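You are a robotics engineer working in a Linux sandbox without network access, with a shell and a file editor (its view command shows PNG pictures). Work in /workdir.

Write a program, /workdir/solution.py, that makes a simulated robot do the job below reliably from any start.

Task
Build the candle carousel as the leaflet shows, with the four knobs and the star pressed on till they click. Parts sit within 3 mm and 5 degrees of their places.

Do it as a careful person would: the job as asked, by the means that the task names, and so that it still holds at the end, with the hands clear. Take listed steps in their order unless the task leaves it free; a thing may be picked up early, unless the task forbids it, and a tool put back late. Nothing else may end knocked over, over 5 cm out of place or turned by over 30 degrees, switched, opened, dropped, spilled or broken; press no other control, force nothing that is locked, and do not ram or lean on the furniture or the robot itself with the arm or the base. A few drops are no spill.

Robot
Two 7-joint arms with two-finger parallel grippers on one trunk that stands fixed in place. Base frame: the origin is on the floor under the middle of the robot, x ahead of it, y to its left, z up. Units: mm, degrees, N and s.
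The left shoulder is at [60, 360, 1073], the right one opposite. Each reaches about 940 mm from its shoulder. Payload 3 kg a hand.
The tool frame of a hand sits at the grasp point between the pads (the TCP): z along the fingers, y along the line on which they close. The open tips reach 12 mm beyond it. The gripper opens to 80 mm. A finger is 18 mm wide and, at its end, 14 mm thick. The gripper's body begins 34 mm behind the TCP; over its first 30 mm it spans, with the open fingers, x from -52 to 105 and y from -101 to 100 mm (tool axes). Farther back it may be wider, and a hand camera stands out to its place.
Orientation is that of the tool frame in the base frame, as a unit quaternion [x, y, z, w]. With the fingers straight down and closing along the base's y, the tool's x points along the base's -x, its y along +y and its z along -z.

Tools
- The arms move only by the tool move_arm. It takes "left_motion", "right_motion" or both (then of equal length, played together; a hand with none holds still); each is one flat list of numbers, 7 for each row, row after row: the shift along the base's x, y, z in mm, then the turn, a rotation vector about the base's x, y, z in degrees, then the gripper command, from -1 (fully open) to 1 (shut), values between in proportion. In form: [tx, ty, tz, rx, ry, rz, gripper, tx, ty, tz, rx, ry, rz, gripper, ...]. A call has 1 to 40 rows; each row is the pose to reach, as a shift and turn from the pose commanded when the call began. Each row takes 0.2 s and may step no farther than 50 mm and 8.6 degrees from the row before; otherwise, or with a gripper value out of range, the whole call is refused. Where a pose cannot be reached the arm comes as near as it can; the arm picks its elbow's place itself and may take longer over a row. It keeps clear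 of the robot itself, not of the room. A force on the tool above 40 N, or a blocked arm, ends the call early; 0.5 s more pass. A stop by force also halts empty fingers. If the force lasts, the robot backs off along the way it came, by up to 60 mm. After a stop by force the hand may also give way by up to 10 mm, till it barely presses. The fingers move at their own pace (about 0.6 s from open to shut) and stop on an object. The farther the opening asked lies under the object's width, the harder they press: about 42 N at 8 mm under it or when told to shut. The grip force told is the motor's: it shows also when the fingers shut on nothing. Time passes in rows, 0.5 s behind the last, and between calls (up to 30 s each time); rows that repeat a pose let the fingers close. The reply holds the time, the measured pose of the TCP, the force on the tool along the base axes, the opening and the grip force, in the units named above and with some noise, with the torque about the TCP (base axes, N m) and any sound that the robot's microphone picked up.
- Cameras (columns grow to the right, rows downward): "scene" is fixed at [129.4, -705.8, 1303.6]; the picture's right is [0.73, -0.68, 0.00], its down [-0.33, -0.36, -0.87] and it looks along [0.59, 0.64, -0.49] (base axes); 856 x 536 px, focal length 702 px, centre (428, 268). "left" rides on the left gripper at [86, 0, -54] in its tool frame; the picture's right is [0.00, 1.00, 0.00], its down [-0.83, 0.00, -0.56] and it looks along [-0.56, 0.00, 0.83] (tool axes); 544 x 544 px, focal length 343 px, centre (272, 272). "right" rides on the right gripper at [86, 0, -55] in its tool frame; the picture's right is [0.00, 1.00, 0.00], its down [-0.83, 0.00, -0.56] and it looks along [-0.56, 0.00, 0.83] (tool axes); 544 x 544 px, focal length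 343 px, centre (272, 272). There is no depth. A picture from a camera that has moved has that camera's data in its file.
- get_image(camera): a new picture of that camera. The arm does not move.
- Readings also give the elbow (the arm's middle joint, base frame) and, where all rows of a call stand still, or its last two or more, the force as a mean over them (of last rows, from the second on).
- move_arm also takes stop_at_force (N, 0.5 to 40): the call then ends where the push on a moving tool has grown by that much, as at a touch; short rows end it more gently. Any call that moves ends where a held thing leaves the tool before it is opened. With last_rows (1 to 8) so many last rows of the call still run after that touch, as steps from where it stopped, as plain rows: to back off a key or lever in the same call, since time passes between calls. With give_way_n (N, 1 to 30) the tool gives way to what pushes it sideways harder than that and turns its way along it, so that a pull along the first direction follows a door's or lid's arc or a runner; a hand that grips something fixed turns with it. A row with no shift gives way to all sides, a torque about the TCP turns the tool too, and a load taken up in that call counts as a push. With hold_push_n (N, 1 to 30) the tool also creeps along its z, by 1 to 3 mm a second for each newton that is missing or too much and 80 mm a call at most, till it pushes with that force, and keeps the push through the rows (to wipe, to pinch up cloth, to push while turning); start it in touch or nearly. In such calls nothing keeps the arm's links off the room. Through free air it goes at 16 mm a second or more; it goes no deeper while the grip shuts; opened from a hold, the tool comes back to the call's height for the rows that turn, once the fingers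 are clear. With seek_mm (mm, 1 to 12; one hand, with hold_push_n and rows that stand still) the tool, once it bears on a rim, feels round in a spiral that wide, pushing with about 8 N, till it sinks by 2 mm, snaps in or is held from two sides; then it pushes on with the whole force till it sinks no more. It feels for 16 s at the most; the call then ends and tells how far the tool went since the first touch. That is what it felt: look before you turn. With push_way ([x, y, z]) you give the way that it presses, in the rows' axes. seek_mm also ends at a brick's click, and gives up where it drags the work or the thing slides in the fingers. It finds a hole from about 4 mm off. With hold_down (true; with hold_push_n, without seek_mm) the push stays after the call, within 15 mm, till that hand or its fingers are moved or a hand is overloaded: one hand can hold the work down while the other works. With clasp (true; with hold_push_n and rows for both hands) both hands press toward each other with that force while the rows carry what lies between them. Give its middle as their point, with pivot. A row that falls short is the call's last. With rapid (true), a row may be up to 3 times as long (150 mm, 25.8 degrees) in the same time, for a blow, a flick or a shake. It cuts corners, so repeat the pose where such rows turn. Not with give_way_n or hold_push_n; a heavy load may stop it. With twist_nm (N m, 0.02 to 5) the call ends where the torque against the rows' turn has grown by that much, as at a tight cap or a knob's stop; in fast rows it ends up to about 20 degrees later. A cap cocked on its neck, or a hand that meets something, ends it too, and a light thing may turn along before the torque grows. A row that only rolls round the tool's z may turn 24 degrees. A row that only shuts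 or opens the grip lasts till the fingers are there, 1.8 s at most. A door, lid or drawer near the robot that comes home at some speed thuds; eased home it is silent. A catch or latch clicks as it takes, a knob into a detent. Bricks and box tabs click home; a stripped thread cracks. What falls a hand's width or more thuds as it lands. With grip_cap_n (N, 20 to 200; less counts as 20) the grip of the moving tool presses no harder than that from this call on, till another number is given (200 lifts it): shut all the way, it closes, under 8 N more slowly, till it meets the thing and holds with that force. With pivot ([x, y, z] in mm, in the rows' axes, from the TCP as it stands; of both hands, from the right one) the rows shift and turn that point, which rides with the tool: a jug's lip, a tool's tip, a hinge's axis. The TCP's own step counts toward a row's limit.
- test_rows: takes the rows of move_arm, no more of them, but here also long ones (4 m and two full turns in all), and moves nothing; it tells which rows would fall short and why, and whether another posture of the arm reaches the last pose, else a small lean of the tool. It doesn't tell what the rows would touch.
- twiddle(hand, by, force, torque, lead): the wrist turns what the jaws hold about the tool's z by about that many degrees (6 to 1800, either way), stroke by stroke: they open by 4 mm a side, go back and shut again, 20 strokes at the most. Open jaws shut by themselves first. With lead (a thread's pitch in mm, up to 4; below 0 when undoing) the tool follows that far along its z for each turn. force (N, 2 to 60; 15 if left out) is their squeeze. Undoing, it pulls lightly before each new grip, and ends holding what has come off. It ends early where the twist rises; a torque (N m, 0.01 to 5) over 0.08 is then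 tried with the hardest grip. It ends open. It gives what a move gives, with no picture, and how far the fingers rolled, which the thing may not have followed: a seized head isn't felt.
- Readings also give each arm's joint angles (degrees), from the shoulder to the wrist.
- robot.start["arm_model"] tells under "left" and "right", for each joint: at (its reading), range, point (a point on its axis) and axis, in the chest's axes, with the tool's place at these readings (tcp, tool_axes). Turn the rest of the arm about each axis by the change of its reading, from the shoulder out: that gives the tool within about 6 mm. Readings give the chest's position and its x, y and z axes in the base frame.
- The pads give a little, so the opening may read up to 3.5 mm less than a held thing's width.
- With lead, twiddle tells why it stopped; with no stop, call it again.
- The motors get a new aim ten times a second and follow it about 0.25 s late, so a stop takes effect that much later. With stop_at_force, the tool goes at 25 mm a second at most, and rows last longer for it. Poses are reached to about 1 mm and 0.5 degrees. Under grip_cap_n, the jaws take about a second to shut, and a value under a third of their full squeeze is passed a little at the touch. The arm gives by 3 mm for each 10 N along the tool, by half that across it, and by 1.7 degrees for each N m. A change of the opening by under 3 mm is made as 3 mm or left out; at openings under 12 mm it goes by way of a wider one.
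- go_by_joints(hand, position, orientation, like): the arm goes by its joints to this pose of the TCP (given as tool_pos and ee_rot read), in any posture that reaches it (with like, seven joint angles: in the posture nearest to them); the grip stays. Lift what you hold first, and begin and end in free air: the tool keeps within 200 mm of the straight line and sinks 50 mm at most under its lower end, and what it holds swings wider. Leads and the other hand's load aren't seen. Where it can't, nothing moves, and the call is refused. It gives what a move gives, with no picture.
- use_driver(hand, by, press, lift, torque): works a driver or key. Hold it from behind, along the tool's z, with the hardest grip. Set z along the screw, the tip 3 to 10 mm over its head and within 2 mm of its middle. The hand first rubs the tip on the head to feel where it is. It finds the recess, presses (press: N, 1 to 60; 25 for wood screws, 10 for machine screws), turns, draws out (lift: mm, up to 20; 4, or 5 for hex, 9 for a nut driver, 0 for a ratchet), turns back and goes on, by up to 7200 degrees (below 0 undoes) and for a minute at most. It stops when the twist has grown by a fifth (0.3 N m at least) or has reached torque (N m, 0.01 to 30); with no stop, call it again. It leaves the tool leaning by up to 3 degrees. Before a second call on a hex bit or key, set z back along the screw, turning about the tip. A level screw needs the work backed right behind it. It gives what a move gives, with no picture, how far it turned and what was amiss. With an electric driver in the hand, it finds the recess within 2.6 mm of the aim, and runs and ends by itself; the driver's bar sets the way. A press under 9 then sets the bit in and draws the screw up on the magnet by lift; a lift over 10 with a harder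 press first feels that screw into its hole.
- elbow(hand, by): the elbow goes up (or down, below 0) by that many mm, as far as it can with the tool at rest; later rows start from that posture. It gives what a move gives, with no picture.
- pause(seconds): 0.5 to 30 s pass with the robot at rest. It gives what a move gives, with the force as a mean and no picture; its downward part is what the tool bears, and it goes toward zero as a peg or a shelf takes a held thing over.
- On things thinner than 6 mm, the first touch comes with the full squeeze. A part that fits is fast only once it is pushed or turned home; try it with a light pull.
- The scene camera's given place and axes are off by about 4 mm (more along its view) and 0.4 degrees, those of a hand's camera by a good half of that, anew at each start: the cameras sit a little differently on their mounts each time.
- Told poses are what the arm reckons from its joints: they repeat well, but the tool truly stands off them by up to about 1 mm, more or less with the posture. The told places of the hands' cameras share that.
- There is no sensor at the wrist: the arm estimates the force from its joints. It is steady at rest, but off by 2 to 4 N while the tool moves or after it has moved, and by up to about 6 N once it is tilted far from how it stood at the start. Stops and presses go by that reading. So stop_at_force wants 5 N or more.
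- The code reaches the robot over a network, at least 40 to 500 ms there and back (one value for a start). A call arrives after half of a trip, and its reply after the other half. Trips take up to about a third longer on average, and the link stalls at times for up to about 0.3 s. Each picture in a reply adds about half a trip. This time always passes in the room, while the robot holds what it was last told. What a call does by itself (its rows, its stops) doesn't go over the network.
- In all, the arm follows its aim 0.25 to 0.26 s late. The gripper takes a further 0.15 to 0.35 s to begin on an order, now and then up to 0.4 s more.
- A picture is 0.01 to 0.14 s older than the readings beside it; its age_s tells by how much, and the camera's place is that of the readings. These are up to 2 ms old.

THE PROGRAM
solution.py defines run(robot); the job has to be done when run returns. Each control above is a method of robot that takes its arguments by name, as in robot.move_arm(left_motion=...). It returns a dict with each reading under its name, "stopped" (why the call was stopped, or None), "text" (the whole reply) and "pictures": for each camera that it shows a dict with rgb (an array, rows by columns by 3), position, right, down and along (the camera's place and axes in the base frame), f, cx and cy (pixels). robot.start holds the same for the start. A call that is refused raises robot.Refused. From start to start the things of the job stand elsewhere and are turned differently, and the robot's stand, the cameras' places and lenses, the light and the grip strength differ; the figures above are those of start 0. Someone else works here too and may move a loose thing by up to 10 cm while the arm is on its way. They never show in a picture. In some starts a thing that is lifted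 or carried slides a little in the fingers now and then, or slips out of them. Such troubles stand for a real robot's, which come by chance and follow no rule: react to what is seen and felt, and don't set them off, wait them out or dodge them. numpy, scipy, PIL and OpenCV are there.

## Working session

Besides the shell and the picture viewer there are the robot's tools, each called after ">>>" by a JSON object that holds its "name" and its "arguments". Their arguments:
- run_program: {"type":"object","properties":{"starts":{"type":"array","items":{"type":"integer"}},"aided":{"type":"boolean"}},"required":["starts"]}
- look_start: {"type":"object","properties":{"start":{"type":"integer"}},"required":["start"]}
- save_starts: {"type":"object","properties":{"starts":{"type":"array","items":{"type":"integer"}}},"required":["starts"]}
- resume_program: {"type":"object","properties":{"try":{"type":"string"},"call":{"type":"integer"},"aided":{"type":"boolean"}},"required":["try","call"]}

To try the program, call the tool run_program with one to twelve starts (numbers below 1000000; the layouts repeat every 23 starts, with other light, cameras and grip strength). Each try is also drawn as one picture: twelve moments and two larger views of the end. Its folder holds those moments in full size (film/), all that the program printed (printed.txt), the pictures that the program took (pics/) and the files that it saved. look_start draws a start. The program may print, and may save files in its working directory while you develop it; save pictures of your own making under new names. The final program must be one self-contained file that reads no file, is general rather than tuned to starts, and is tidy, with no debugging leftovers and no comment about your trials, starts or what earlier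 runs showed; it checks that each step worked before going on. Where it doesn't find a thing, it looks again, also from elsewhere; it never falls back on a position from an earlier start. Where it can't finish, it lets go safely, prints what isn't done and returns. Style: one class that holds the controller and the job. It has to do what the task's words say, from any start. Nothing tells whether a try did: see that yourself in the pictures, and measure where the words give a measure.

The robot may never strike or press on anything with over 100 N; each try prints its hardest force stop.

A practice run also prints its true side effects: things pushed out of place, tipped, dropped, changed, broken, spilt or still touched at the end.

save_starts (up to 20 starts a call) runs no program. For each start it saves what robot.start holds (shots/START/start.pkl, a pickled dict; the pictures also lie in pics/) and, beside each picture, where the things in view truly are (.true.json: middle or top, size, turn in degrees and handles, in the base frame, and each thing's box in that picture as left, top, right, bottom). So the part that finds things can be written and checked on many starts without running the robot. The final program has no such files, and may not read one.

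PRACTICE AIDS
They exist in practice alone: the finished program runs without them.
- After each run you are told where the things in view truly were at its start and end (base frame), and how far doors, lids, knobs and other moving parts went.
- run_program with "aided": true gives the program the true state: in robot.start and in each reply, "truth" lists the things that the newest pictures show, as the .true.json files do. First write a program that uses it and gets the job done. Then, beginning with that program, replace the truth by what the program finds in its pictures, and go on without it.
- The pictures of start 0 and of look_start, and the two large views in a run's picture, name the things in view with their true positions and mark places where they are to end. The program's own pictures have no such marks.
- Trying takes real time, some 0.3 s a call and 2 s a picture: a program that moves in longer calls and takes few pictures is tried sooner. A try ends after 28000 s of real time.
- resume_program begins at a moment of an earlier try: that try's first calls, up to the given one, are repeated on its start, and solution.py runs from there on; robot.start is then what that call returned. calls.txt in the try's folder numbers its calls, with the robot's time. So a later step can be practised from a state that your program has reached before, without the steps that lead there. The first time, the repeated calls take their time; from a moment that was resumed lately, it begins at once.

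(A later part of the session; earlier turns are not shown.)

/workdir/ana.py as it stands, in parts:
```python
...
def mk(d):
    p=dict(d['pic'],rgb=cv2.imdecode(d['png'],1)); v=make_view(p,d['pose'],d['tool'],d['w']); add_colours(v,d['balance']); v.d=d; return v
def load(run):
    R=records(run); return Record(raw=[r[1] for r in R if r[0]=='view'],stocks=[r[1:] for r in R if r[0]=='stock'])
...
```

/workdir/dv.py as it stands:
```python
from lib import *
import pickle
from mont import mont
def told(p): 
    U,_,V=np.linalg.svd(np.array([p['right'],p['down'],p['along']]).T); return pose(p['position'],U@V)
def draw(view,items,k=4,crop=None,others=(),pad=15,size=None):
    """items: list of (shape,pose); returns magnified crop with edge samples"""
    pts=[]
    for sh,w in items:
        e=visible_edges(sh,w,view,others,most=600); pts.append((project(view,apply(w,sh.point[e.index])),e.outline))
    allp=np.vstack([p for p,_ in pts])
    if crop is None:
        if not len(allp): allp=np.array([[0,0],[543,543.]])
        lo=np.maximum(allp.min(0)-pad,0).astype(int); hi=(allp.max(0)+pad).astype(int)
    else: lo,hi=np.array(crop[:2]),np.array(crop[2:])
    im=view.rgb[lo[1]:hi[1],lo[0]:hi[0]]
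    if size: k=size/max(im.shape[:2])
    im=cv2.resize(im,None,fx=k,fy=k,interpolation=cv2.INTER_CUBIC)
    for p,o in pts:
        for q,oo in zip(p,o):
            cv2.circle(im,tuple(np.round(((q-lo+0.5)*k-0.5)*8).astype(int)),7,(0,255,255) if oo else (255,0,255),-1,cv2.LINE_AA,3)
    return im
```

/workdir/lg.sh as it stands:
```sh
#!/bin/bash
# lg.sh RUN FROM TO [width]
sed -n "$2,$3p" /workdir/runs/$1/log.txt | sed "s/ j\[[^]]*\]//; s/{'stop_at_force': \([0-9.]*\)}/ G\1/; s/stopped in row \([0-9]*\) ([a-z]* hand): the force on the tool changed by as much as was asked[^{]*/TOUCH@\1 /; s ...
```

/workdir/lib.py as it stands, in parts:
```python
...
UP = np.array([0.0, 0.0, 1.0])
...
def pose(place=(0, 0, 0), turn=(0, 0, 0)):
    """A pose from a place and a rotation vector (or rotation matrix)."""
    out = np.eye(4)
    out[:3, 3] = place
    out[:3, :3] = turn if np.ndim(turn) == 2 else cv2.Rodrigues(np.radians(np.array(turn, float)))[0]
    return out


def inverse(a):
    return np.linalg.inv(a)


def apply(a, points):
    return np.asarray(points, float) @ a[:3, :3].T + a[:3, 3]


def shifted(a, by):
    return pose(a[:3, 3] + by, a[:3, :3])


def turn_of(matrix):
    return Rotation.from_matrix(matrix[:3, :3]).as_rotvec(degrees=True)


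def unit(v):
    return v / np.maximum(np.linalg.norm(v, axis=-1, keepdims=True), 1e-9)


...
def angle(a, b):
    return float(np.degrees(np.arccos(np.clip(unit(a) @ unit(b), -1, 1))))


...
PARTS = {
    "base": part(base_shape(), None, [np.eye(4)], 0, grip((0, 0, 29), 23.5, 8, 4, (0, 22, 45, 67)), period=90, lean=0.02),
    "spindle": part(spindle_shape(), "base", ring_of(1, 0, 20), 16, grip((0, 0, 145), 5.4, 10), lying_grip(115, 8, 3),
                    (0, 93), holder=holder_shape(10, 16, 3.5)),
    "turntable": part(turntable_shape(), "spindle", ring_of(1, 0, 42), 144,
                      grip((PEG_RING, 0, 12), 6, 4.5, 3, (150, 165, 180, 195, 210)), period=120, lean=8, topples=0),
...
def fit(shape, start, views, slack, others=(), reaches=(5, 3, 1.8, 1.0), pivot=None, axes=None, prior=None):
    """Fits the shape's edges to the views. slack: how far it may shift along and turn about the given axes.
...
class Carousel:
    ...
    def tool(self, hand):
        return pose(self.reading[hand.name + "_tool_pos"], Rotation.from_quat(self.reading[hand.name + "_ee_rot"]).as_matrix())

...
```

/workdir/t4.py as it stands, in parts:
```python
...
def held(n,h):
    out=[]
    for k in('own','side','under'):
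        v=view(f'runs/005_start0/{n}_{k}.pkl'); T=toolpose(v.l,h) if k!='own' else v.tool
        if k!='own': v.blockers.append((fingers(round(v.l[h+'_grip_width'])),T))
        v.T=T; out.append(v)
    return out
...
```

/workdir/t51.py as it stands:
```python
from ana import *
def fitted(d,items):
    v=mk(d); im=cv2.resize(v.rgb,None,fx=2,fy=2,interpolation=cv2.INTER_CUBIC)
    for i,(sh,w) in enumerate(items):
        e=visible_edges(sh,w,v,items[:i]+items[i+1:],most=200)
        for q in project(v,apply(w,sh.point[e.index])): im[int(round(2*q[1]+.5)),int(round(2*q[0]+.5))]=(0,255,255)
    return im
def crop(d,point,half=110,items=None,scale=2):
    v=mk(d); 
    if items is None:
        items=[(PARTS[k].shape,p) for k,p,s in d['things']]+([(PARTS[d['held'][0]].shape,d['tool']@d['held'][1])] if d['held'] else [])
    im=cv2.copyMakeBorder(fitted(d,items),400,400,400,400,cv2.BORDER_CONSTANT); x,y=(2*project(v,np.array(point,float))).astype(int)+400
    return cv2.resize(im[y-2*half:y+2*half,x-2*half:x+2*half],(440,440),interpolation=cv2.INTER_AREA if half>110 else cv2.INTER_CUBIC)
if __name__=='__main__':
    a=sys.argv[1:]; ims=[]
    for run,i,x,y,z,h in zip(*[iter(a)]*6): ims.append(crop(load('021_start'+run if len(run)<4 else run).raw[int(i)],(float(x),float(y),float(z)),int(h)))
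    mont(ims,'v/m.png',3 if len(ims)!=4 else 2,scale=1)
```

View /workdir/v/m.png

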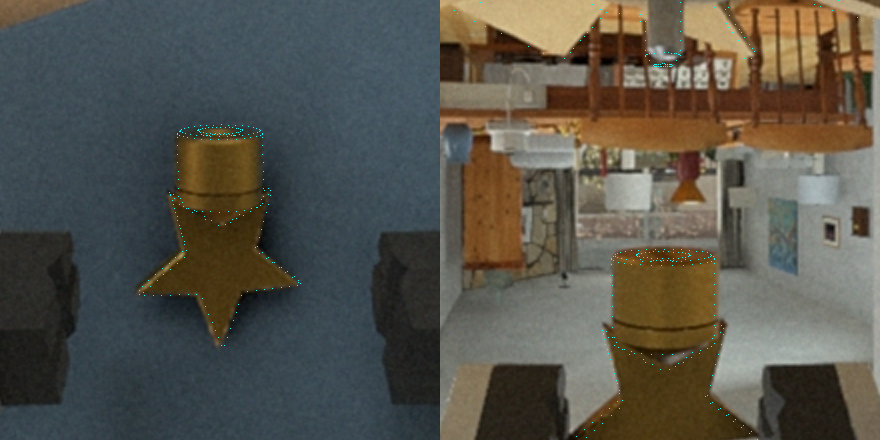

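```bash
cd /workdir && F='follow_base\|< measure_held\|stock'; n=$(grep -n "!! insert" runs/021_start27/log.txt | head -1 | cut -d: -f1); m=$(head -$n runs/021_start27/log.txt | grep -n "> pick" | tail -1 | cut -d: -f1); sed -n "${m}p" runs/021_start27/log.txt | cut -c1-220; ./lg.sh 021_start27 $((m+1)) $n 150 | grep -v "$F"
```

```text
 > pick knob(644.3 -371.2 749.5 | t85.0 az-91 yaw-1.4) move[3.7 arm1 seat3 open35 pick(644.0 -382.1 757.7 | t135.0 az89 yaw88.6) put(640.0 28.5 888.6 | t140.0 az1 yaw-178.8)]  [1738]
  #507 1455s r n22 d(-1.1 -4.9 -35.5) -> [643.4, -382.6, 777.2] F[-0.2, 0.1, -0.4] w34.6  
    view 155 (643.1 -382.7 777.3 | t135.0 az89 yaw88.8)
  #509 1459s r n12 d(0.7 0.5 -23.5) G6 -> [644.6, -381.6, 755.2] F[0.1, -0.2, 2.6] w34.9  
  #510 1461s r n3 d(0.0 0.0 0.0) -> [644.6, -382.0, 755.1] F[-0.3, -0.9, 3.1] w18.1  
     fit pick 0.63/296 (644.3 -371.3 749.5 | t84.9 az-91 yaw-1.0) d[ 0.  -0.2 -0. ]
  #511 1463s r n6 d(0.0 0.0 22.0) -> [644.0, -381.6, 775.7] F[0.2, -0.4, -1.4] w18.1  
 > seat_part right [1749]
  > insert right [1749]
  #512 1468s r n19 d(-1.1 332.0 130.0) -> [643.1, -49.6, 906.3] F[-0.5, -0.7, -0.9] w18.1  
  #513 1470s r n7 d(-0.5 78.1 21.1) -> [643.2, 28.1, 927.2] F[0.3, -1.2, 1.0] w18.1  
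  #514 1472s r n1 d(0.0 0.0 0.0){'hand': 'right', 'by': 300} -> [643.2, 28.3, 927.5] F[0.2, -1.5, -0.3] w18.1  {'right hand out of reach, approached a
  #515 1474s r n1 d(-0.6 0.2 -0.1) G7.0 -> [642.2, 28.8, 927.1] F[-0.3, -2.1, -0.2] w18.1  
    view 156 (641.6 29.1 927.1 | t140.0 az1 yaw-178.6)
     fit measure_held 0.54/160 (649.6 29.2 915.7 | t9.4 az178 yaw91.2) d[ 1.1  0.1 -1.2]
     fit measure_seat 0.54/1173 (707.6 65.5 869.0 | t0.1 az-177 yaw-149.0) d[-1.8 -0.4 -0. ]
   < measure_seat (646.9 29.2 876.8 | t0.1 az-177 yaw-104.1)
  #517 1477s r n5 d(-1.1 0.1 -20.5) G7.0 -> [641.2, 28.5, 906.6] F[0.0, -1.7, 1.5] w18.1  
  #518 1480s r n19 d(-0.1 0.4 -22.0) G7.0 -> [641.0, 29.3, 901.1] F[0.1, -2.1, 1.0] w18.1 TOUCH@10 
  #519 1497s r n2 d(0.0 0.0 0.0){'hold_push_n': 12, 'push_way': [0, 0, -1], 'seek_mm': 4} -> [640.2, 30.5, 900.6] F[1.2, -2.2, 8.8] w18.1  {'the right
  #520 1498s r n3 d(0.0 0.0 18.0) -> [640.5, 29.1, 914.0] F[-1.2, -0.9, -0.9] w18.1  
  #521 1500s r n1 d(0.6 -0.2 1.6) G7.0 -> [640.4, 29.0, 915.2] F[0.2, -1.0, -1.3] w18.1  
    view 157 (640.2 29.5 915.2 | t141.7 az2 yaw-178.8)
     fit measure_held 0.51/161 (648.7 29.8 903.7 | t8.8 az-178 yaw91.5) d[ 0.4  0.  -1.1]
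     fit measure_seat 0.53/1136 (707.9 65.6 869.0 | t0.2 az-173 yaw-148.9) d[-1.8 -0.5  0. ]
   < measure_seat (647.3 29.2 876.8 | t0.2 az-173 yaw-104.0)
  #523 1502s r n3 d(0.2 -0.0 -7.8) G7.0 -> [641.1, 28.7, 907.6] F[1.1, -2.0, 1.3] w18.1  
  #524 1505s r n19 d(-0.5 0.3 -22.2) G7.0 -> [641.0, 29.6, 902.4] F[0.7, -1.8, 0.4] w18.1 TOUCH@10 
  #525 1523s r n2 d(0.0 0.0 0.0){'hold_push_n': 12, 'push_way': [0, 0, -1], 'seek_mm': 4} -> [640.6, 30.8, 902.4] F[0.2, -2.4, 7.4] w18.1  {'the right
  #526 1524s r n3 d(0.0 0.0 18.0) -> [639.5, 29.6, 915.7] F[0.0, -1.3, -1.0] w18.1  
  #527 1525s r n1 d(1.1 -0.6 0.7) G7.0 -> [640.9, 29.4, 916.4] F[-0.5, -1.0, -0.3] w18.1  
    view 158 (640.6 29.7 916.3 | t150.2 az1 yaw-178.8)
     fit measure_held 0.44/194 (645.9 29.9 904.0 | t9.7 az-0 yaw91.2) d[1.4 0.1 1.4]
     fit measure_seat 0.54/1224 (708.3 65.9 869.2 | t0.1 az169 yaw-149.3) d[-1.  -0.1  0.2]
   < measure_seat (647.4 29.9 877.1 | t0.1 az169 yaw-104.4)
  #529 1528s r n3 d(-1.3 0.3 -9.7) G7.0 -> [639.2, 29.7, 906.7] F[0.4, -1.9, -0.1] w18.1  
  #530 1531s r n19 d(0.4 -0.0 -22.0) G7.0 -> [639.6, 30.2, 901.6] F[1.0, -1.6, 0.1] w18.1 TOUCH@10 
  #531 1549s r n2 d(0.0 0.0 0.0){'hold_push_n': 12, 'push_way': [0, 0, -1], 'seek_mm': 4} -> [638.5, 30.4, 901.0] F[0.9, -2.7, 6.4] w18.1  {'the right
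  #532 1550s r n3 d(0.0 0.0 18.0) -> [637.7, 29.7, 914.6] F[-0.4, -1.2, 0.0] w18.1  
  #533 1551s r n1 d(1.9 -0.0 1.1) G7.0 -> [640.0, 30.1, 916.0] F[-0.9, -1.6, -1.0] w18.1  
    view 159 (639.4 30.3 916.0 | t143.9 az1 yaw-178.8)
     fit measure_held 0.51/158 (647.2 30.5 904.3 | t4.7 az176 yaw91.2) d[-0.1 -0.  -0.2]
     fit measure_seat 0.53/1174 (707.9 66.1 869.1 | t0.1 az171 yaw-149.0) d[-1.4  0.3  0.1]
   < measure_seat (647.3 29.7 877.0 | t0.1 az171 yaw-104.0)
  #535 1554s r n2 d(0.5 -0.6 -8.7) G7.0 -> [640.5, 28.7, 908.0] F[0.5, -0.3, -1.3] w18.1  
  #536 1556s r n19 d(0.0 0.8 -22.7) G7.0 -> [639.9, 29.7, 902.4] F[0.2, -1.5, 0.9] w18.1 TOUCH@7 
  #537 1574s r n2 d(0.0 0.0 0.0){'hold_push_n': 12, 'push_way': [0, 0, -1], 'seek_mm': 4} -> [639.5, 29.9, 902.2] F[0.9, -1.0, 8.3] w18.1  {'the right
  #538 1575s r n3 d(0.0 0.0 18.0) -> [639.0, 30.4, 915.7] F[1.4, -0.4, -1.2] w18.1  
!! insert: RuntimeError('the knob does not go on')
```

```bash
cd /workdir && grep -n "> pick knob\|!! insert\|> set_down\|press_on_top" runs/021_start37/log.txt | cut -c1-215; F='follow_base\|< measure_held\|stock'; n=$(grep -n "!! insert" runs/021_start37/log.txt | head -1 | cut -d: -f1); m=$(head -$n runs/021_start37/log.txt | grep -n "> pick" | tail -1 | cut -d: -f1);  ./lg.sh 021_start37 $((m+1)) $n 130 | grep -v "$F" | head -36
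```

```text
852: > pick knob(685.1 -419.5 748.2 | t1.1 az-172 yaw0.0) move[0.1 arm1 seat0 open35 pick(684.8 -419.5 761.9 | t178.9 az8 yaw-180.0) put(737.2 0.7 890.7 | t180.0 az29 yaw-151.2)]  [1058]
907: > pick knob(646.2 -318.1 748.3 | t1.9 az-125 yaw39.5) move[0.0 arm1 seat3 open35 pick(645.9 -318.4 762.0 | t178.1 az55 yaw-140.5) put(734.4 -99.7 890.7 | t180.0 az-1 yaw178.7)]  [1114]
960: > pick knob(628.6 -463.0 744.7 | t29.7 az-171 yaw-111.8) move[0.3 arm1 seat1 open35 pick(621.1 -464.1 758.0 | t160.3 az11 yaw-175.6) put(636.8 3.0 892.3 | t170.0 az-136 yaw-136.2)]  [1169]
1010: > pick knob(680.0 -523.6 749.5 | t87.8 az95 yaw-175.2) move[3.7 arm1 seat2 open35 pick(679.1 -512.7 757.2 | t135.0 az-85 yaw-85.2) put(628.3 -102.1 888.3 | t137.2 az43 yaw-136.5)]  [1244]
1082:!! insert: RuntimeError('the knob does not go on')
1086: > set_down right (680.0 -523.6 749.5 | t87.8 az95 yaw-175.2)  [1595]
1156: > pick knob(691.3 -525.3 749.4 | t81.8 az113 yaw-157.6) move[3.1 arm1 seat2 open35 pick(686.8 -515.4 758.2 | t135.0 az-66 yaw-69.5) put(633.2 -104.1 889.7 | t143.2 az74 yaw-106.0)]  [1676]
1229:!! insert: RuntimeError('the knob does not go on')
1233: > set_down right (691.3 -525.3 749.4 | t81.8 az113 yaw-157.6)  [2028]
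1309: > pick knob(692.6 -525.3 749.4 | t82.7 az118 yaw-152.3) move[3.4 arm1 seat2 open35 pick(687.3 -515.7 756.1 | t169.7 az-49 yaw-62.7) put(633.8 -102.3 889.5 | t107.3 az74 yaw-106.1)]  [2118]
1326:!! insert: RuntimeError('the knob has turned in the hand')
1330: > set_down right (692.6 -525.3 749.4 | t82.7 az118 yaw-152.3)  [2140]
1414: > pick knob(692.6 -524.6 749.6 | t90.1 az118 yaw-151.7) move[4.1 arm1 seat2 open35 pick(687.3 -514.9 754.8 | t170.0 az-61 yaw118.3) put(635.1 -102.5 888.6 | t100.0 az89 yaw88.7)]  [2233]
1460:   > press_on_top knob(635.1 -98.2 877.0 | t0.0 az0 yaw178.1) 1.2112121496902546  [2280]
1534: > set_down left (763.9 142.7 761.6 | t101.0 az150 yaw-120.0)  [2394]
1593:   > press_on_top star(683.9 -48.9 916.5 | t0.0 az0 yaw-47.5) -0.10749666953017822  [2447]
  #379 928s r n19 d(0.4 0.7 -25.5) -> [679.1, -513.3, 788.8] F[1.0, 1.3, -0.9] w34.8  
  #380 930s r n9 d(-0.0 0.6 -11.6) -> [678.6, -512.2, 776.8] F[1.6, 1.2, -1.4] w34.8  
    view 108 (678.5 -512.0 776.6 | t134.8 az-85 yaw-85.6)
  #382 933s r n12 d(0.0 -0.5 -23.6) G6 -> [679.3, -512.2, 754.9] F[-0.5, 0.6, 1.6] w34.8  
  #383 935s r n3 d(0.0 0.0 0.0) -> [679.2, -511.9, 754.9] F[0.5, 0.8, 1.7] w18.0  
     fit pick 0.52/301 (679.6 -523.5 749.6 | t87.8 az95 yaw-175.1) d[-0.4  0.1  0. ]
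  #384 937s r n6 d(0.0 0.0 22.0) -> [678.2, -512.2, 775.3] F[0.3, 0.0, -2.1] w18.0  
 > seat_part right [1255]
  > insert right [1255]
  #385 942s r n23 d(-48.2 411.7 151.9) -> [630.4, -101.5, 927.2] F[0.0, 2.2, 1.2] w18.0  
  #386 943s r n1 d(0.0 0.0 0.0){'hand': 'right', 'by': 300} -> [630.4, -101.5, 927.2] F[-0.1, 2.2, 1.2] w18.0  {'right hand out of
  #387 944s r n1 d(-0.4 1.0 -0.0) G7.0 -> [630.4, -99.8, 927.4] F[-0.7, 1.0, 1.7] w18.0  
    view 109 (630.2 -100.6 927.5 | t136.9 az44 yaw-136.4)
     fit measure_held 0.50/164 (636.0 -94.9 916.3 | t13.0 az-135 yaw133.7) d[0.7 0.7 3.7]
     fit measure_seat 0.53/1117 (685.2 -49.3 868.6 | t0.2 az-115 yaw-136.6) d[-1.4 -1.2 -0.4]
   < measure_seat (633.8 -98.0 876.4 | t0.2 az-115 yaw-1.6)
  #389 946s r n5 d(-0.5 -2.0 -20.3) G7.0 -> [630.0, -101.5, 907.1] F[1.1, 0.8, 0.3] w18.0  
  #390 949s r n19 d(-0.1 -0.3 -22.0) G7.0 -> [630.0, -101.1, 902.4] F[0.9, -0.1, 1.1] w18.0 TOUCH@8 
  #391 966s r n2 d(0.0 0.0 0.0){'hold_push_n': 12, 'push_way': [0, 0, -1], 'seek_mm': 4} -> [629.2, -101.3, 902.3] F[0.5, 1.4, 8.0
  #392 967s r n3 d(0.0 0.0 18.0) -> [628.5, -101.7, 916.0] F[0.0, 1.5, 0.7] w18.0  
  #393 968s r n1 d(1.4 -0.1 0.1) G7.0 -> [630.0, -101.1, 915.8] F[-1.3, 1.2, 1.4] w18.0  
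    view 110 (630.0 -101.7 915.9 | t149.8 az43 yaw-136.9)
     fit measure_held 0.50/259 (633.9 -98.0 903.3 | t7.5 az44 yaw133.2) d[2.  1.8 1. ]
     fit measure_seat 0.51/1131 (685.4 -48.6 868.9 | t0.2 az-104 yaw-136.2) d[-0.7 -0.5 -0.1]
   < measure_seat (634.4 -97.6 876.8 | t0.2 az-104 yaw-1.2)
  #395 970s r n3 d(-1.1 -1.8 -9.2) G7.0 -> [629.5, -103.0, 906.7] F[0.6, 0.1, 0.2] w18.0  
  #396 973s r n19 d(-0.6 0.1 -22.1) G7.0 -> [629.1, -103.8, 901.2] F[-0.4, -0.5, 0.8] w18.0 TOUCH@10 
  #397 990s r n2 d(0.0 0.0 0.0){'hold_push_n': 12, 'push_way': [0, 0, -1], 'seek_mm': 4} -> [628.0, -102.2, 900.8] F[-0.3, 0.8, 7.
  #398 991s r n3 d(0.0 0.0 18.0) -> [627.7, -102.7, 915.5] F[-1.5, 1.7, -1.3] w18.0  
  #399 992s r n1 d(1.2 -0.2 0.1) G7.0 -> [628.5, -102.8, 915.4] F[-1.2, 1.5, -1.8] w18.0  
    view 111 (628.7 -103.3 915.2 | t143.7 az43 yaw-136.2)
     fit measure_held 0.55/255 (633.6 -98.7 903.4 | t1.3 az61 yaw133.7) d[1.2 1.1 1.3]
     fit measure_seat 0.54/1077 (685.8 -48.9 868.8 | t0.2 az-124 yaw-136.1) d[-0.9 -0.7 -0.2]
   < measure_seat (634.7 -97.9 876.6 | t0.2 az-124 yaw-1.2)
  #401 994s r n3 d(1.2 0.1 -9.2) G7.0 -> [629.5, -102.4, 906.2] F[0.5, 0.8, 1.1] w18.0  
  #402 997s r n19 d(0.2 -0.3 -22.0) G7.0 -> [630.4, -102.4, 900.6] F[0.0, 3.1, 0.7] w18.0 TOUCH@9 
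```

```bash
cd /workdir && python t51.py 27 155 644 -381 750 70 27 156 647 29 910 130 27 159 647 29 900 130 37 108 679 -514 750 70 37 109 635 -97 910 130 37 111 635 -97 900 130
```

```text
(no output)
```

View /workdir/v/m.png

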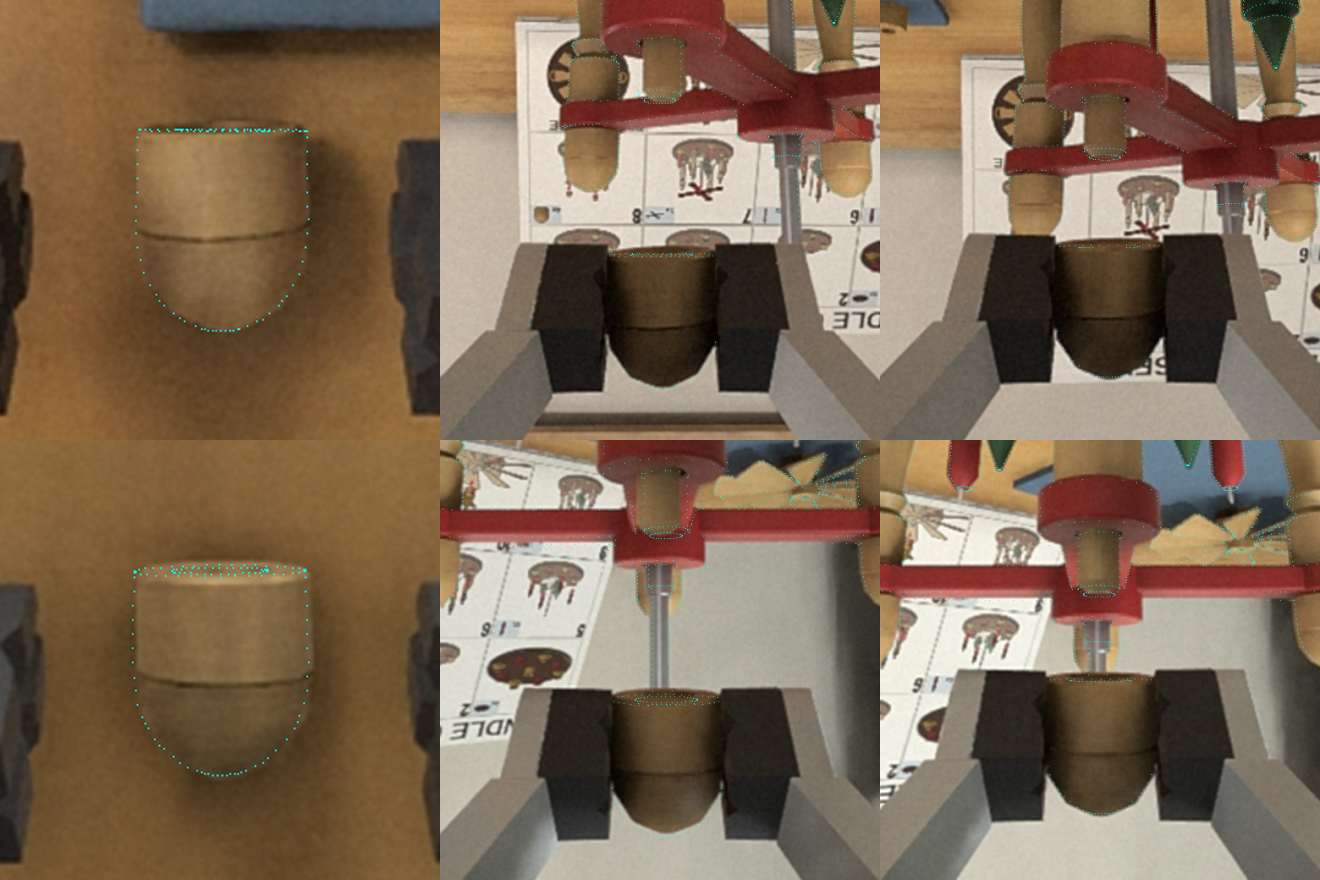

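```bash
cd /workdir && F='follow_base\|< measure_held\|stock'; sed -n 455,500p runs/021_start45/log.txt | grep "> pick" | cut -c1-220; ./lg.sh 021_start45 470 512 150 | grep -v "$F"; grep -n "< stands_at" runs/021_start45/log.txt | head -16 | awk '{printf "%s %.1f; ", $1, $4}'
```

```text
   < measure_seat (637.1 199.7 761.0 | t0.0 az0 yaw-87.7)
  #199 562s l n4 d(2.1 0.0 -17.7) G7.0 -> [638.5, 199.4, 836.1] F[1.7, -0.6, -0.2] w12.9  
  #200 565s l n21 d(-0.8 0.0 -25.0) G7.0 -> [638.0, 199.2, 825.5] F[1.4, 0.5, 0.0] w12.9 TOUCH@13 
  #201 572s l n2 d(0.0 0.0 0.0){'hold_push_n': 12, 'push_way': [0, 0, -1], 'seek_mm': 4} -> [641.0, 195.8, 814.5] F[0.5, 0.2, -0.2] w12.9 it sank and 
   > push left 13  [745]
  #202 574s l n20 d(0.0 0.0 -23.0) G13 -> [640.9, 195.8, 814.5] F[0.8, 0.3, -0.9] w12.9 TOUCH@7 
  #203 576s l n3 d(0.0 0.0 0.0) -> [640.9, 195.8, 814.5] F[0.9, 0.0, -1.4] w30.1  
  < let_go (639.9 195.3 760.4 | t1.0 az58 yaw-57.9)
  #204 578s l n5 d(0.0 0.0 45.0) -> [640.6, 196.0, 859.0] F[0.0, 1.0, -1.6] w30.1  
    view 55 (640.5 196.2 858.5 | t166.9 az-65 yaw122.5)
  > check_seat candle(636.8 199.5 761.0 | t0.0 az0 yaw-57.8) .  [754]
   > stands_at candle(636.8 199.5 761.0 | t0.0 az0 yaw-57.8) .  [754]
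     fit stands_at 0.69/264 (635.6 200.7 766.9 | t3.5 az-26 yaw-57.8) d[-1.2  1.2 -2.1]
   < stands_at 5.8953524934019015
  #206 583s l n14 d(-3.8 3.5 -3.0) -> [637.9, 199.1, 856.7] F[-0.8, 0.4, -0.1] w80.1  
    view 56 (637.4 199.2 856.6 | t179.9 az-170 yaw75.0)
  #208 587s l n15 d(-10.6 10.0 -2.1) -> [627.2, 209.3, 854.2] F[1.2, -0.9, -0.6] w80.1  
    view 57 (626.8 209.5 853.9 | t168.3 az-46 yaw134.8)
   > stands_at candle(636.8 199.5 761.0 | t0.0 az0 yaw-57.8) .  [761]
     fit stands_at 0.70/473 (636.6 198.2 764.3 | t5.9 az-31 yaw-58.0) d[-0.2 -1.3 -0.7]
   < stands_at 3.2615087137363616
   > press_on_top candle(636.8 199.5 761.0 | t0.0 az0 yaw-58.0) 3.2615087137363616  [761]
  #210 591s l n9 d(9.6 -9.8 -2.9) -> [636.8, 199.2, 851.0] F[1.3, 0.4, -2.1] w0.0  
  #211 595s l n17 d(0.0 0.3 -20.7) G7.0 -> [636.5, 199.4, 837.0] F[0.7, -0.2, 1.2] w0.0 TOUCH@13 
    > push left 20 30  [767]
  #212 597s l n26 d(0.0 0.0 -30.0) G18.8 -> [636.9, 199.8, 836.7] F[0.8, 0.3, 0.8] w0.0 TOUCH@9 
  #213 601s l n34 d(0.0 0.0 -40.0) G29.2 -> [637.0, 199.5, 836.2] F[0.6, 0.6, 1.3] w0.0 TOUCH@13 
  #214 602s l n4 d(0.0 0.0 25.0) -> [636.7, 199.7, 860.7] F[1.2, 1.1, -0.7] w0.0  
  < check_seat True
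STATE call 214
> advance candle  [783]
 < plan_for move[0.0 arm1 seat0 open30 pick(692.6 -260.0 797.0 | t179.2 az-19 yaw-180.0) put(643.5 35.6 808.0 | t180.0 az47 yaw-132.7)]
116: -1.3; 168: -1.4; 229: -0.0; 286: 0.3; 371: -1.0; 433: 1.3; 491: 5.9; 499: 3.3; 559: 3.0; 567: -0.7; 615: 3.0; 623: -0.8; 680: -1.3; 734: -1.0; 787: -1.0; 835: -0.5; 
```

```bash
cd /workdir && F='follow_base\|< measure_held\|stock'; sed -n 370,722p runs/021_start39/log.txt | grep "> pick" | cut -c1-220; ./lg.sh 021_start39 378 413 150 | grep -v "$F"; echo ...; ./lg.sh 021_start39 690 732 150 | grep -v "$F"
```

```text
 > pick candle(684.2 -372.6 748.5 | t0.3 az-97 yaw0.0) move[0.5 arm1 seat1 open30 pick(684.2 -372.9 795.5 | t179.7 az83 yaw-180.0) put(723.4 33.0 808.4 | t179.9 az168 yaw151.8)]  [746]
 > pick candle(691.3 -174.9 748.5 | t0.3 az-86 yaw0.0) move[0.0 arm1 seat2 open30 pick(691.3 -175.1 795.5 | t179.7 az94 yaw-165.0) put(638.5 112.3 808.0 | t180.0 az46 yaw-133.7)]  [795]
 > pick candle(689.3 -241.0 748.2 | t0.3 az-131 yaw0.0) move[0.0 arm1 seat0 open30 pick(689.1 -241.2 795.2 | t179.7 az49 yaw-165.0) put(642.6 -53.2 808.0 | t180.0 az46 yaw-133.7)]  [846]
 > pick candle(731.1 40.6 781.4 | t131.9 az30 yaw128.1) move[15.0 arm0 seatNone open30 pick(758.4 55.9 761.4 | t169.8 az-162 yaw-151.6) put(653.2 319.2 764.2 | t148.1 az-30 yaw150.0)]  [902]
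 > pick candle(624.6 337.4 753.6 | t89.0 az-31 yaw59.0) move[2.3 arm0 seat3 open30 pick(660.6 315.8 764.5 | t135.0 az149 yaw149.2) put(554.2 37.0 803.2 | t136.0 az-59 yaw121.5)]  [937]
    view 45 (723.4 32.1 851.8 | t170.1 az32 yaw-148.0)
     fit measure_held 0.72/332 (730.0 36.5 796.7 | t8.3 az-146 yaw32.0) d[-1.9 -0.9  2. ]
   < measure_seat (722.3 32.7 761.0 | t0.0 az0 yaw-88.4)
  #162 447s r n4 d(-1.0 0.2 -14.1) G7.0 -> [722.5, 31.7, 837.1] F[0.8, 0.8, 0.2] w14.0  
  #163 451s r n21 d(-0.1 1.1 -24.5) G7.0 -> [722.1, 32.8, 824.5] F[-0.3, -1.0, 1.8] w14.0 TOUCH@15 
   > push right 13  [642]
  #164 453s r n20 d(0.0 0.0 -23.0) G11.2 -> [723.0, 32.6, 824.4] F[-1.5, -1.8, 1.7] w14.0 TOUCH@7 
  #165 455s r n3 d(0.0 0.0 0.0) -> [722.9, 32.6, 824.3] F[-1.5, -1.5, 1.2] w30.0  
  < let_go (722.9 32.4 768.8 | t0.0 az90 yaw31.5)
  #166 456s r n5 d(0.0 0.0 45.0) -> [722.2, 33.3, 869.0] F[-0.8, 1.4, -0.8] w30.0  
    view 46 (722.5 33.1 869.3 | t178.3 az22 yaw-148.5)
  > check_seat candle(722.6 32.6 761.0 | t0.0 az0 yaw31.4) .  [650]
   > stands_at candle(722.6 32.6 761.0 | t0.0 az0 yaw31.4) .  [650]
     fit stands_at 0.20/163 (720.5 30.3 756.9 | t1.5 az136 yaw31.4) d[-2.1 -2.3 -4.1]
  #168 463s r n25 d(-272.2 -483.3 181.0) -> [450.0, -449.8, 1050.2] F[0.1, -0.2, -0.4] w30.0  
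  #169 468s l n19 d(260.7 -381.7 -173.3) -> [710.7, 68.1, 876.0] F[-1.2, -1.6, -0.3] w79.6  
  #170 469s l n4 d(15.4 -22.5 -21.4) -> [726.0, 45.9, 854.7] F[-0.9, -2.2, -1.1] w79.6  
    view 47 (725.8 46.4 854.3 | t168.1 az-105 yaw74.9)
  #172 474s l n17 d(-2.2 -8.5 41.8) -> [724.0, 37.0, 896.2] F[-1.5, -0.9, -1.4] w79.6  
  #173 477s l n12 d(-1.4 -4.4 -40.2) -> [722.4, 32.8, 856.2] F[-2.3, -1.9, 1.7] w79.6  
    view 48 (722.3 33.3 856.5 | t179.8 az-16 yaw-135.1)
   > stands_at candle(722.6 32.6 761.0 | t0.0 az0 yaw31.4) .  [664]
     fit stands_at 0.19/371 (719.8 28.4 755.4 | t2.9 az-106 yaw31.4) d[-2.8 -4.2 -5.6]
  < check_seat False
!! seat_part: RuntimeError('the candle is not in its seat')
...
     fit measure_held 0.64/309 (559.6 26.7 802.4 | t5.5 az111 yaw31.3) d[-3.9  4.9 -3.2]
   < measure_seat (558.6 27.8 761.0 | t0.0 az0 yaw-88.3)
  #297 775s l n5 d(-0.1 -2.6 -19.8) G7.0 -> [554.4, 32.9, 825.3] F[0.0, -0.5, -2.1] w13.0  
  #298 778s l n21 d(0.8 0.6 -24.7) G7.0 -> [554.9, 33.0, 818.2] F[-1.7, -0.3, -2.0] w13.0 TOUCH@10 
  #299 786s l n2 d(0.0 0.0 0.0){'hold_push_n': 12, 'push_way': [0, 0, -1], 'seek_mm': 4} -> [557.4, 30.3, 808.4] F[0.5, -1.0, -1.8] w13.0 it sank and 
   > push left 13  [991]
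  #300 788s l n20 d(0.0 0.0 -23.0) G13 -> [557.3, 30.4, 808.2] F[0.1, -0.1, -1.1] w13.0 TOUCH@6 
  #301 790s l n3 d(0.0 0.0 0.0) -> [557.3, 30.4, 808.3] F[0.3, -0.8, -1.3] w30.0  
  < let_go (561.3 24.2 764.8 | t1.0 az140 yaw31.4)
  #302 792s l n5 d(0.0 0.0 45.0) -> [557.4, 30.5, 853.2] F[-2.8, 0.2, -4.0] w30.0  
    view 88 (557.0 30.6 853.0 | t140.9 az-57 yaw120.4)
  > check_seat candle(559.0 27.9 761.0 | t0.0 az0 yaw31.1) .  [1001]
   > stands_at candle(559.0 27.9 761.0 | t0.0 az0 yaw31.1) .  [1001]
     fit stands_at 0.67/334 (562.6 22.9 765.8 | t1.1 az-109 yaw31.1) d[ 3.6 -5.  -7.2]
   < stands_at 4.673930610956177
  #304 798s l n19 d(1.6 -2.6 2.8) -> [559.3, 27.4, 855.9] F[-0.9, -1.7, -0.1] w79.6  
    view 89 (559.3 27.6 856.0 | t179.8 az85 yaw180.0)
  #306 802s l n15 d(-7.0 12.2 -1.3) -> [552.2, 39.5, 854.9] F[-1.5, -0.4, -0.5] w79.6  
    view 90 (552.2 40.0 854.8 | t168.0 az-62 yaw120.2)
   > stands_at candle(559.0 27.9 761.0 | t0.0 az0 yaw31.1) .  [1008]
     fit stands_at 0.64/481 (560.6 27.6 765.7 | t6.8 az-69 yaw31.0) d[ 1.5 -0.3  4.7]
   < stands_at 4.737803914638107
   > press_on_top candle(559.0 27.9 761.0 | t0.0 az0 yaw31.0) 4.737803914638107  [1008]
  #308 806s l n9 d(6.8 -11.6 -2.2) -> [558.7, 28.0, 852.0] F[-1.8, -0.5, 0.3] w0.0  
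  #309 809s l n17 d(0.3 -0.1 -20.3) G7.0 -> [559.8, 27.6, 838.9] F[-1.3, 0.2, 0.3] w0.0 TOUCH@14 
    > push left 20 30  [1014]
  #310 812s l n26 d(0.0 0.0 -30.0) G19.7 -> [560.3, 28.1, 838.4] F[0.4, -0.3, -0.1] w0.0 TOUCH@10 
  #311 815s l n34 d(0.0 0.0 -40.0) G30 -> [560.3, 27.8, 837.4] F[0.2, -1.2, 1.3] w0.0 TOUCH@14 
  #312 817s l n4 d(0.0 0.0 25.0) -> [559.2, 27.5, 861.9] F[-2.4, -0.4, -1.7] w0.0  
  < check_seat True
STATE call 312
> advance pillar  [1030]
```

```bash
cd /workdir && ./lg.sh 021_start45 458 470 150 | grep -v "stock"; ./lg.sh 021_start45 528 560 150 | grep  "fit\|#\|view\|< measure_seat"| head -16; python t51.py 45 54 637 199 790 130 45 56 637 199 790 100 45 57 637 199 790 100 39 45 723 33 800 130 39 87 559 28 790 130 39 90 559 28 790 100
```

```text
  #193 549s l n15 d(-0.6 -1.3 -39.2) G6 -> [700.8, -129.1, 797.9] F[1.1, 0.1, -2.6] w30.1  
  #194 550s l n3 d(0.0 0.0 0.0) -> [700.8, -129.1, 798.0] F[1.0, 0.1, -2.5] w12.9  
     fit pick 0.59/332 (700.3 -128.3 747.5 | t0.3 az-88 yaw0.0) d[-0.8 -0.2 -0. ]
  #195 552s l n6 d(0.0 0.0 22.0) -> [700.8, -129.1, 819.8] F[2.1, -1.2, -1.8] w12.9  
 > seat_part left [714]
  > insert left [714]
  #196 558s l n24 d(-65.0 328.6 34.4) -> [635.6, 199.6, 853.7] F[0.9, -0.9, -0.8] w12.9  
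  #197 559s l n1 d(0.2 -0.1 -0.2) G7.0 -> [635.6, 199.4, 853.8] F[0.8, -0.7, -0.9] w12.9  
    view 54 (635.4 199.7 853.4 | t162.1 az-58 yaw122.0)
     fit measure_held 0.71/306 (638.0 196.1 799.5 | t5.3 az129 yaw-58.1) d[ 2.7 -3.6  1.6]
   < measure_held True
  #223 628s r n3 d(0.0 0.0 0.0) -> [697.4, -194.5, 795.7] F[-1.0, 0.5, -1.2] w14.0  
     fit pick 0.67/271 (697.4 -193.9 747.8 | t0.1 az2 yaw-0.0) d[0.2 0.5 0. ]
  #224 630s r n6 d(0.0 0.0 22.0) -> [697.3, -194.4, 817.1] F[-0.9, 0.2, -1.6] w14.0  
  #225 633s r n13 d(-53.8 230.0 35.3) -> [643.4, 36.0, 852.3] F[-1.1, -0.3, -0.5] w14.0  
  #226 634s r n1 d(0.1 -0.4 -1.4) G7.0 -> [643.3, 35.6, 851.5] F[-0.7, 1.5, -2.0] w14.0  
    view 61 (643.1 36.3 851.4 | t179.6 az167 yaw-132.7)
     fit measure_held 0.73/306 (642.9 36.3 804.1 | t0.2 az-3 yaw47.3) d[-6.7 -7.4 -0.4]
     fit follow_base 0.52/2596 (640.1 119.1 740.4 | t0.0 az45 yaw-88.1) d[ 0.  -0.2  0.4]
   < measure_seat (642.9 37.2 761.0 | t0.0 az0 yaw-88.1)
  #228 637s r n5 d(-1.1 0.9 -21.6) G7.0 -> [642.2, 36.1, 829.0] F[-2.0, 1.9, 0.4] w14.0  
  #229 640s r n21 d(0.0 0.4 -24.1) G7.0 -> [642.8, 36.6, 817.6] F[-0.5, 0.4, 0.2] w14.0 TOUCH@13 
  #230 644s r n20 d(0.0 0.0 -23.0) G12.8 -> [643.1, 36.8, 808.5] F[-0.8, 0.7, 1.0] w14.0 TOUCH@15 
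  #231 646s r n3 d(0.0 0.0 0.0) -> [642.2, 35.7, 808.7] F[-1.0, 1.7, 0.7] w29.7  
  #232 648s r n5 d(0.0 0.0 45.0) -> [642.7, 36.3, 853.1] F[-1.7, 1.3, -1.4] w29.7  
    view 62 (642.7 36.9 853.1 | t179.2 az40 yaw-132.7)
     fit follow_base 0.49/3080 (640.1 119.3 740.2 | t0.0 az-11 yaw-88.0) d[ 0.  -0.2  0.2]
```

View /workdir/v/m.png

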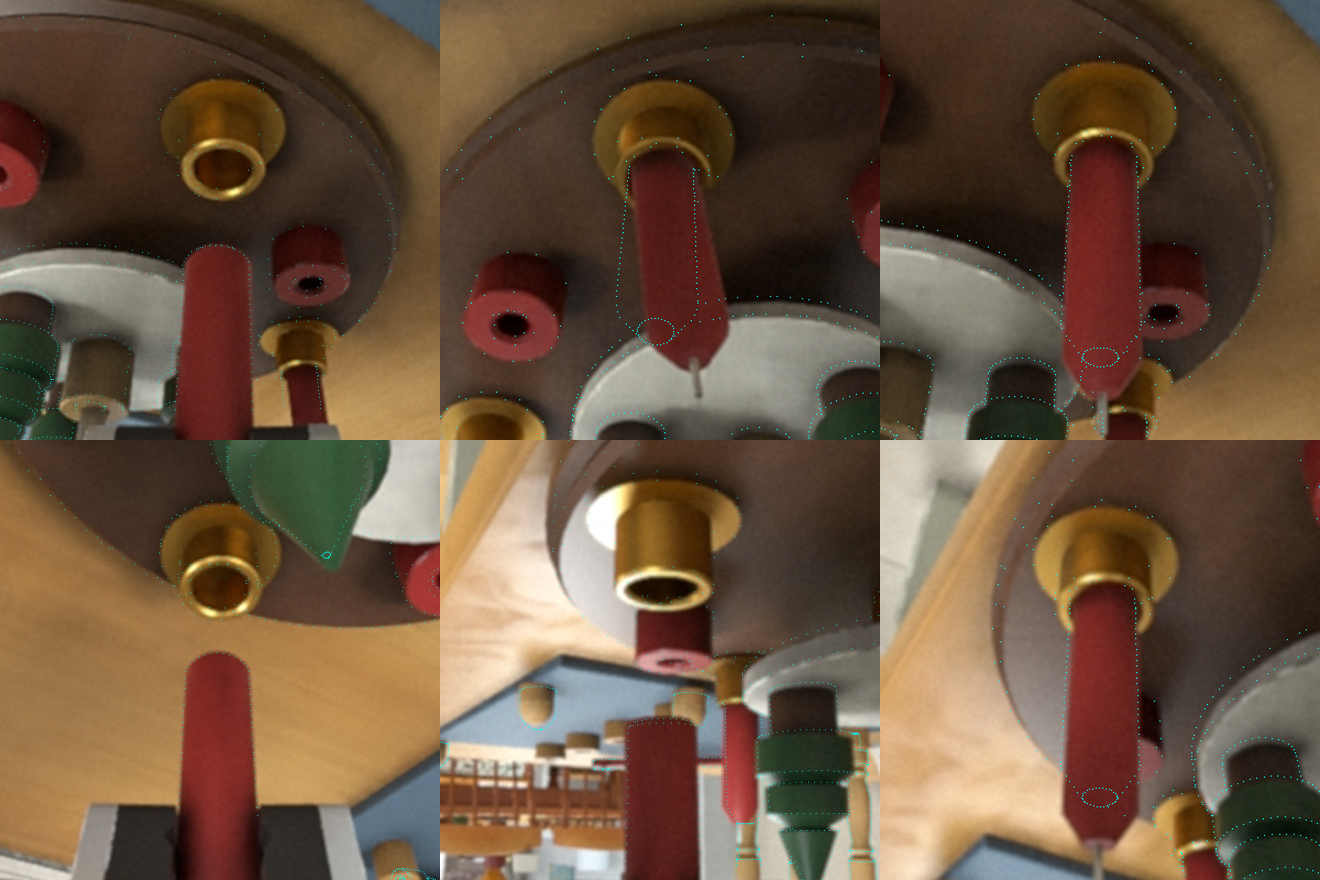

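```bash
cd /workdir && cat > t52.py <<'E'
from ana import *
from multiprocessing import Pool
def one(run):
    D=load(run); out=[]; prev=None
    for d in D.raw:
        if d['held'] and d['stack'][-1] in('insert','set_down'):
            first=not(prev and prev['held'] and prev['i']==d['i']-1); v=mk(d); kind,hp=d['held']; this=PARTS[kind]; across=v.tool[:3,1]; R={}
            prior=v.tool@hp
            for slid,swung in product((0,5,10,15,21),(0,-12,12,-24,24)):
                start=shifted(v.tool@pose(turn=(0,swung,0))@hp,-slid*UP); axes=np.column_stack([unit(np.cross(across,start[:3,2])),across,start[:3,2]])
                r=fit(this.shape,start,[v],(0.5,0.3,2.5,0.3,4 if swung else 0.4,3 if this.period else 0.01),(),(7,4,2,1.0),apply(inverse(start),v.tool[:3,3]),axes)
                a=np.column_stack([unit(np.cross(across,prior[:3,2])),across,prior[:3,2]]); piv=apply(inverse(prior),v.tool[:3,3])
                R[slid,swung]=(r.score,r.seen,r.share,(apply(r.pose,piv)-v.tool[:3,3])@a,turn_of(r.pose[:3,:3]@prior[:3,:3].T)@across,(r.pose[:3,3]-prior[:3,3])@a)
            out.append((run,d['i'],kind,first,angle(v.tool[:3,2],-UP)*np.sign(-v.tool[2,0]),R))
        prev=d
    return out
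if __name__=='__main__':
    runs=sorted(os.path.basename(r) for r in glob.glob('runs/01[45]_*')+glob.glob('runs/021_*'))
    with Pool(6) as p: res=sum(p.map(one,runs),[])
    pickle.dump(res,open('v/held.pkl','wb'))
E
time python t52.py; cat > t53.py <<'E'
import pickle,numpy as np
res=pickle.load(open('v/held.pkl','rb'))
for kind in ('spindle','turntable','tree','candle','pillar','brace','knob','fan','star'):
    rows=[]
    for run,i,k,first,tilt,R in res:
        if k!=kind or not first: continue
        h0=R[0,0]; h1=max((v for (s,w),v in R.items() if s and not w),key=lambda v:v[0]); h2=max((v for (s,w),v in R.items() if w),key=lambda v:v[0])
        g1=(h1[0]-h0[0])/max(h0[1],30); b=h1 if g1>0.03 else h0; g2=(h2[0]-b[0])/max(b[1],30)
        rows.append((h0[2],*b[3],b[4],b[5][0],g2))
        if abs(b[3][2])>3.2 or g2>0.09 or b[2]<0.35: print('   ',run[1:].replace('start',''),i,'tilt %.0f'%tilt,'share %.2f'%b[2],'g1 %.2f'%g1,b[3].round(1),'| g2 %.2f swing %.0f'%(g2,h2[4]),h2[3].round(1))
    rows=np.array(rows); print(kind,len(rows),'share %.2f'%np.median(rows[:,0]),'x %.1f±%.1f z %.1f swing %.1f±%.1f footx %.1f±%.1f'%(np.mean(rows[:,1]),np.std(rows[:,1]),np.median(rows[:,3]),np.mean(rows[:,4]),np.std(rows[:,4]),np.mean(rows[:,5]),np.std(rows[:,5])),'g2',np.percentile(rows[:,6],[50,90]).round(2))
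E
python t53.py
```

```text
    21_34 52 tilt 10 share 0.48 g1 0.20 [ -0.4  -0.2 -23.1] | g2 -0.10 swing 7 [  1.3  -0.2 -23.4]
spindle 21 share 0.57 x -0.4±0.2 z 0.2 swing 0.1±0.3 footx -0.8±1.0 g2 [-0.15 -0.1 ]
turntable 21 share 0.55 x 0.6±0.4 z 0.5 swing 0.1±1.0 footx 0.5±0.6 g2 [-0.28 -0.17]
    14_3 35 tilt 34 share 0.49 g1 -0.00 [ 2.9  0.1 -4.6] | g2 0.02 swing 1 [ 3.3  0.  -4.7]
    15_1 42 tilt -53 share 0.38 g1 -0.02 [-3.  -0.   5.8] | g2 0.00 swing -3 [-2.  -0.   0.8]
    21_45 44 tilt -53 share 0.43 g1 -0.04 [-2.2  0.1  6.4] | g2 0.04 swing -12 [-0.5 -0.1 -0.6]
tree 69 share 0.51 x 1.6±1.1 z -1.1 swing 0.1±0.5 footx 1.5±1.2 g2 [0.01 0.02]
    14_0 45 tilt 10 share 0.73 g1 -0.00 [-0.7 -0.   0.8] | g2 0.09 swing 3 [ 1.7 -0.1 -0. ]
    14_7 57 tilt -0 share 0.76 g1 0.21 [ 0.1 -0.  -8.5] | g2 0.02 swing -1 [-2.1 -0.1 -7.1]
    15_8 66 tilt -0 share 0.73 g1 -0.01 [-0.2 -0.  -0. ] | g2 0.10 swing -1 [-1.6 -0.   0.8]
    21_37 50 tilt 0 share 0.77 g1 0.01 [0.1 0.  0.2] | g2 0.09 swing -0 [-0.2 -0.   0.4]
    21_39 45 tilt 10 share 0.64 g1 0.00 [-0.2  0.   0.3] | g2 0.10 swing -9 [-0.7  0.  -6.7]
    21_39 83 tilt 32 share 0.32 g1 -0.16 [-0.6 -0.1 -4.1] | g2 0.02 swing 22 [13.2 -0.2 -5.5]
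    21_39 87 tilt 44 share 0.55 g1 0.00 [-1.2 -0.1 -0.2] | g2 0.13 swing -9 [-2.4 -0.2 -2.4]
candle 78 share 0.73 x -0.1±0.4 z 0.4 swing 0.2±0.3 footx -0.3±0.5 g2 [0.01 0.04]
    15_5 65 tilt 10 share 0.51 g1 0.27 [-0.1  0.  -4.8] | g2 -0.16 swing 6 [ 1.1  0.  -5.6]
pillar 77 share 0.61 x -0.2±0.5 z 0.3 swing 0.1±0.3 footx -0.5±0.6 g2 [-0.21 -0.14]
brace 17 share 0.52 x -0.6±0.3 z 0.9 swing -0.1±0.2 footx -0.5±0.4 g2 [-0.24 -0.19]
    21_27 178 tilt -69 share 0.58 g1 -0.05 [1.9 0.  0.6] | g2 0.13 swing -11 [-0.3 -0.1 -3.6]
    21_37 109 tilt 43 share 0.34 g1 0.01 [-0.4  0.1 -0.8] | g2 0.06 swing -14 [ 1.   0.1 -1.4]
    21_37 155 tilt 73 share 0.16 g1 -0.03 [ 0.7  0.1 -1.5] | g2 0.06 swing -31 [ 1.5  0.  -7. ]
knob 72 share 0.65 x 0.1±0.4 z -0.0 swing -0.0±0.2 footx 0.1±0.4 g2 [0.02 0.06]
fan 16 share 0.55 x -1.9±0.4 z 1.5 swing -0.1±0.2 footx -1.9±0.5 g2 [-0.04  0.01]
    15_1 121 tilt -64 share 0.36 g1 -0.00 [-0.5  0.2  1.8] | g2 0.10 swing -4 [-0.8  0.1  1.2]
    15_15 125 tilt -66 share 0.50 g1 -0.02 [ 0.4 -0.1  4.3] | g2 0.05 swing -3 [-0.6 -0.2  0.9]
    15_8 125 tilt 56 share 0.35 g1 0.01 [ 1.2  0.4 -0.8] | g2 0.05 swing 2 [ 1.1  0.8 -0.7]
    15_9 119 tilt 56 share 0.25 g1 -0.03 [ 0.4 -0.3  0.1] | g2 0.11 swing 4 [ 1.3 -1.6  0.4]
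    21_25 136 tilt -65 share 0.46 g1 -0.00 [0.1 0.1 5. ] | g2 0.03 swing -3 [-0.7  0.   2.2]
star 17 share 0.41 x 0.3±0.7 z 0.2 swing -0.0±0.7 footx 0.3±0.9 g2 [0.01 0.07]
real	2m21.674s
user	4m35.946s
sys	0m2.355s
```

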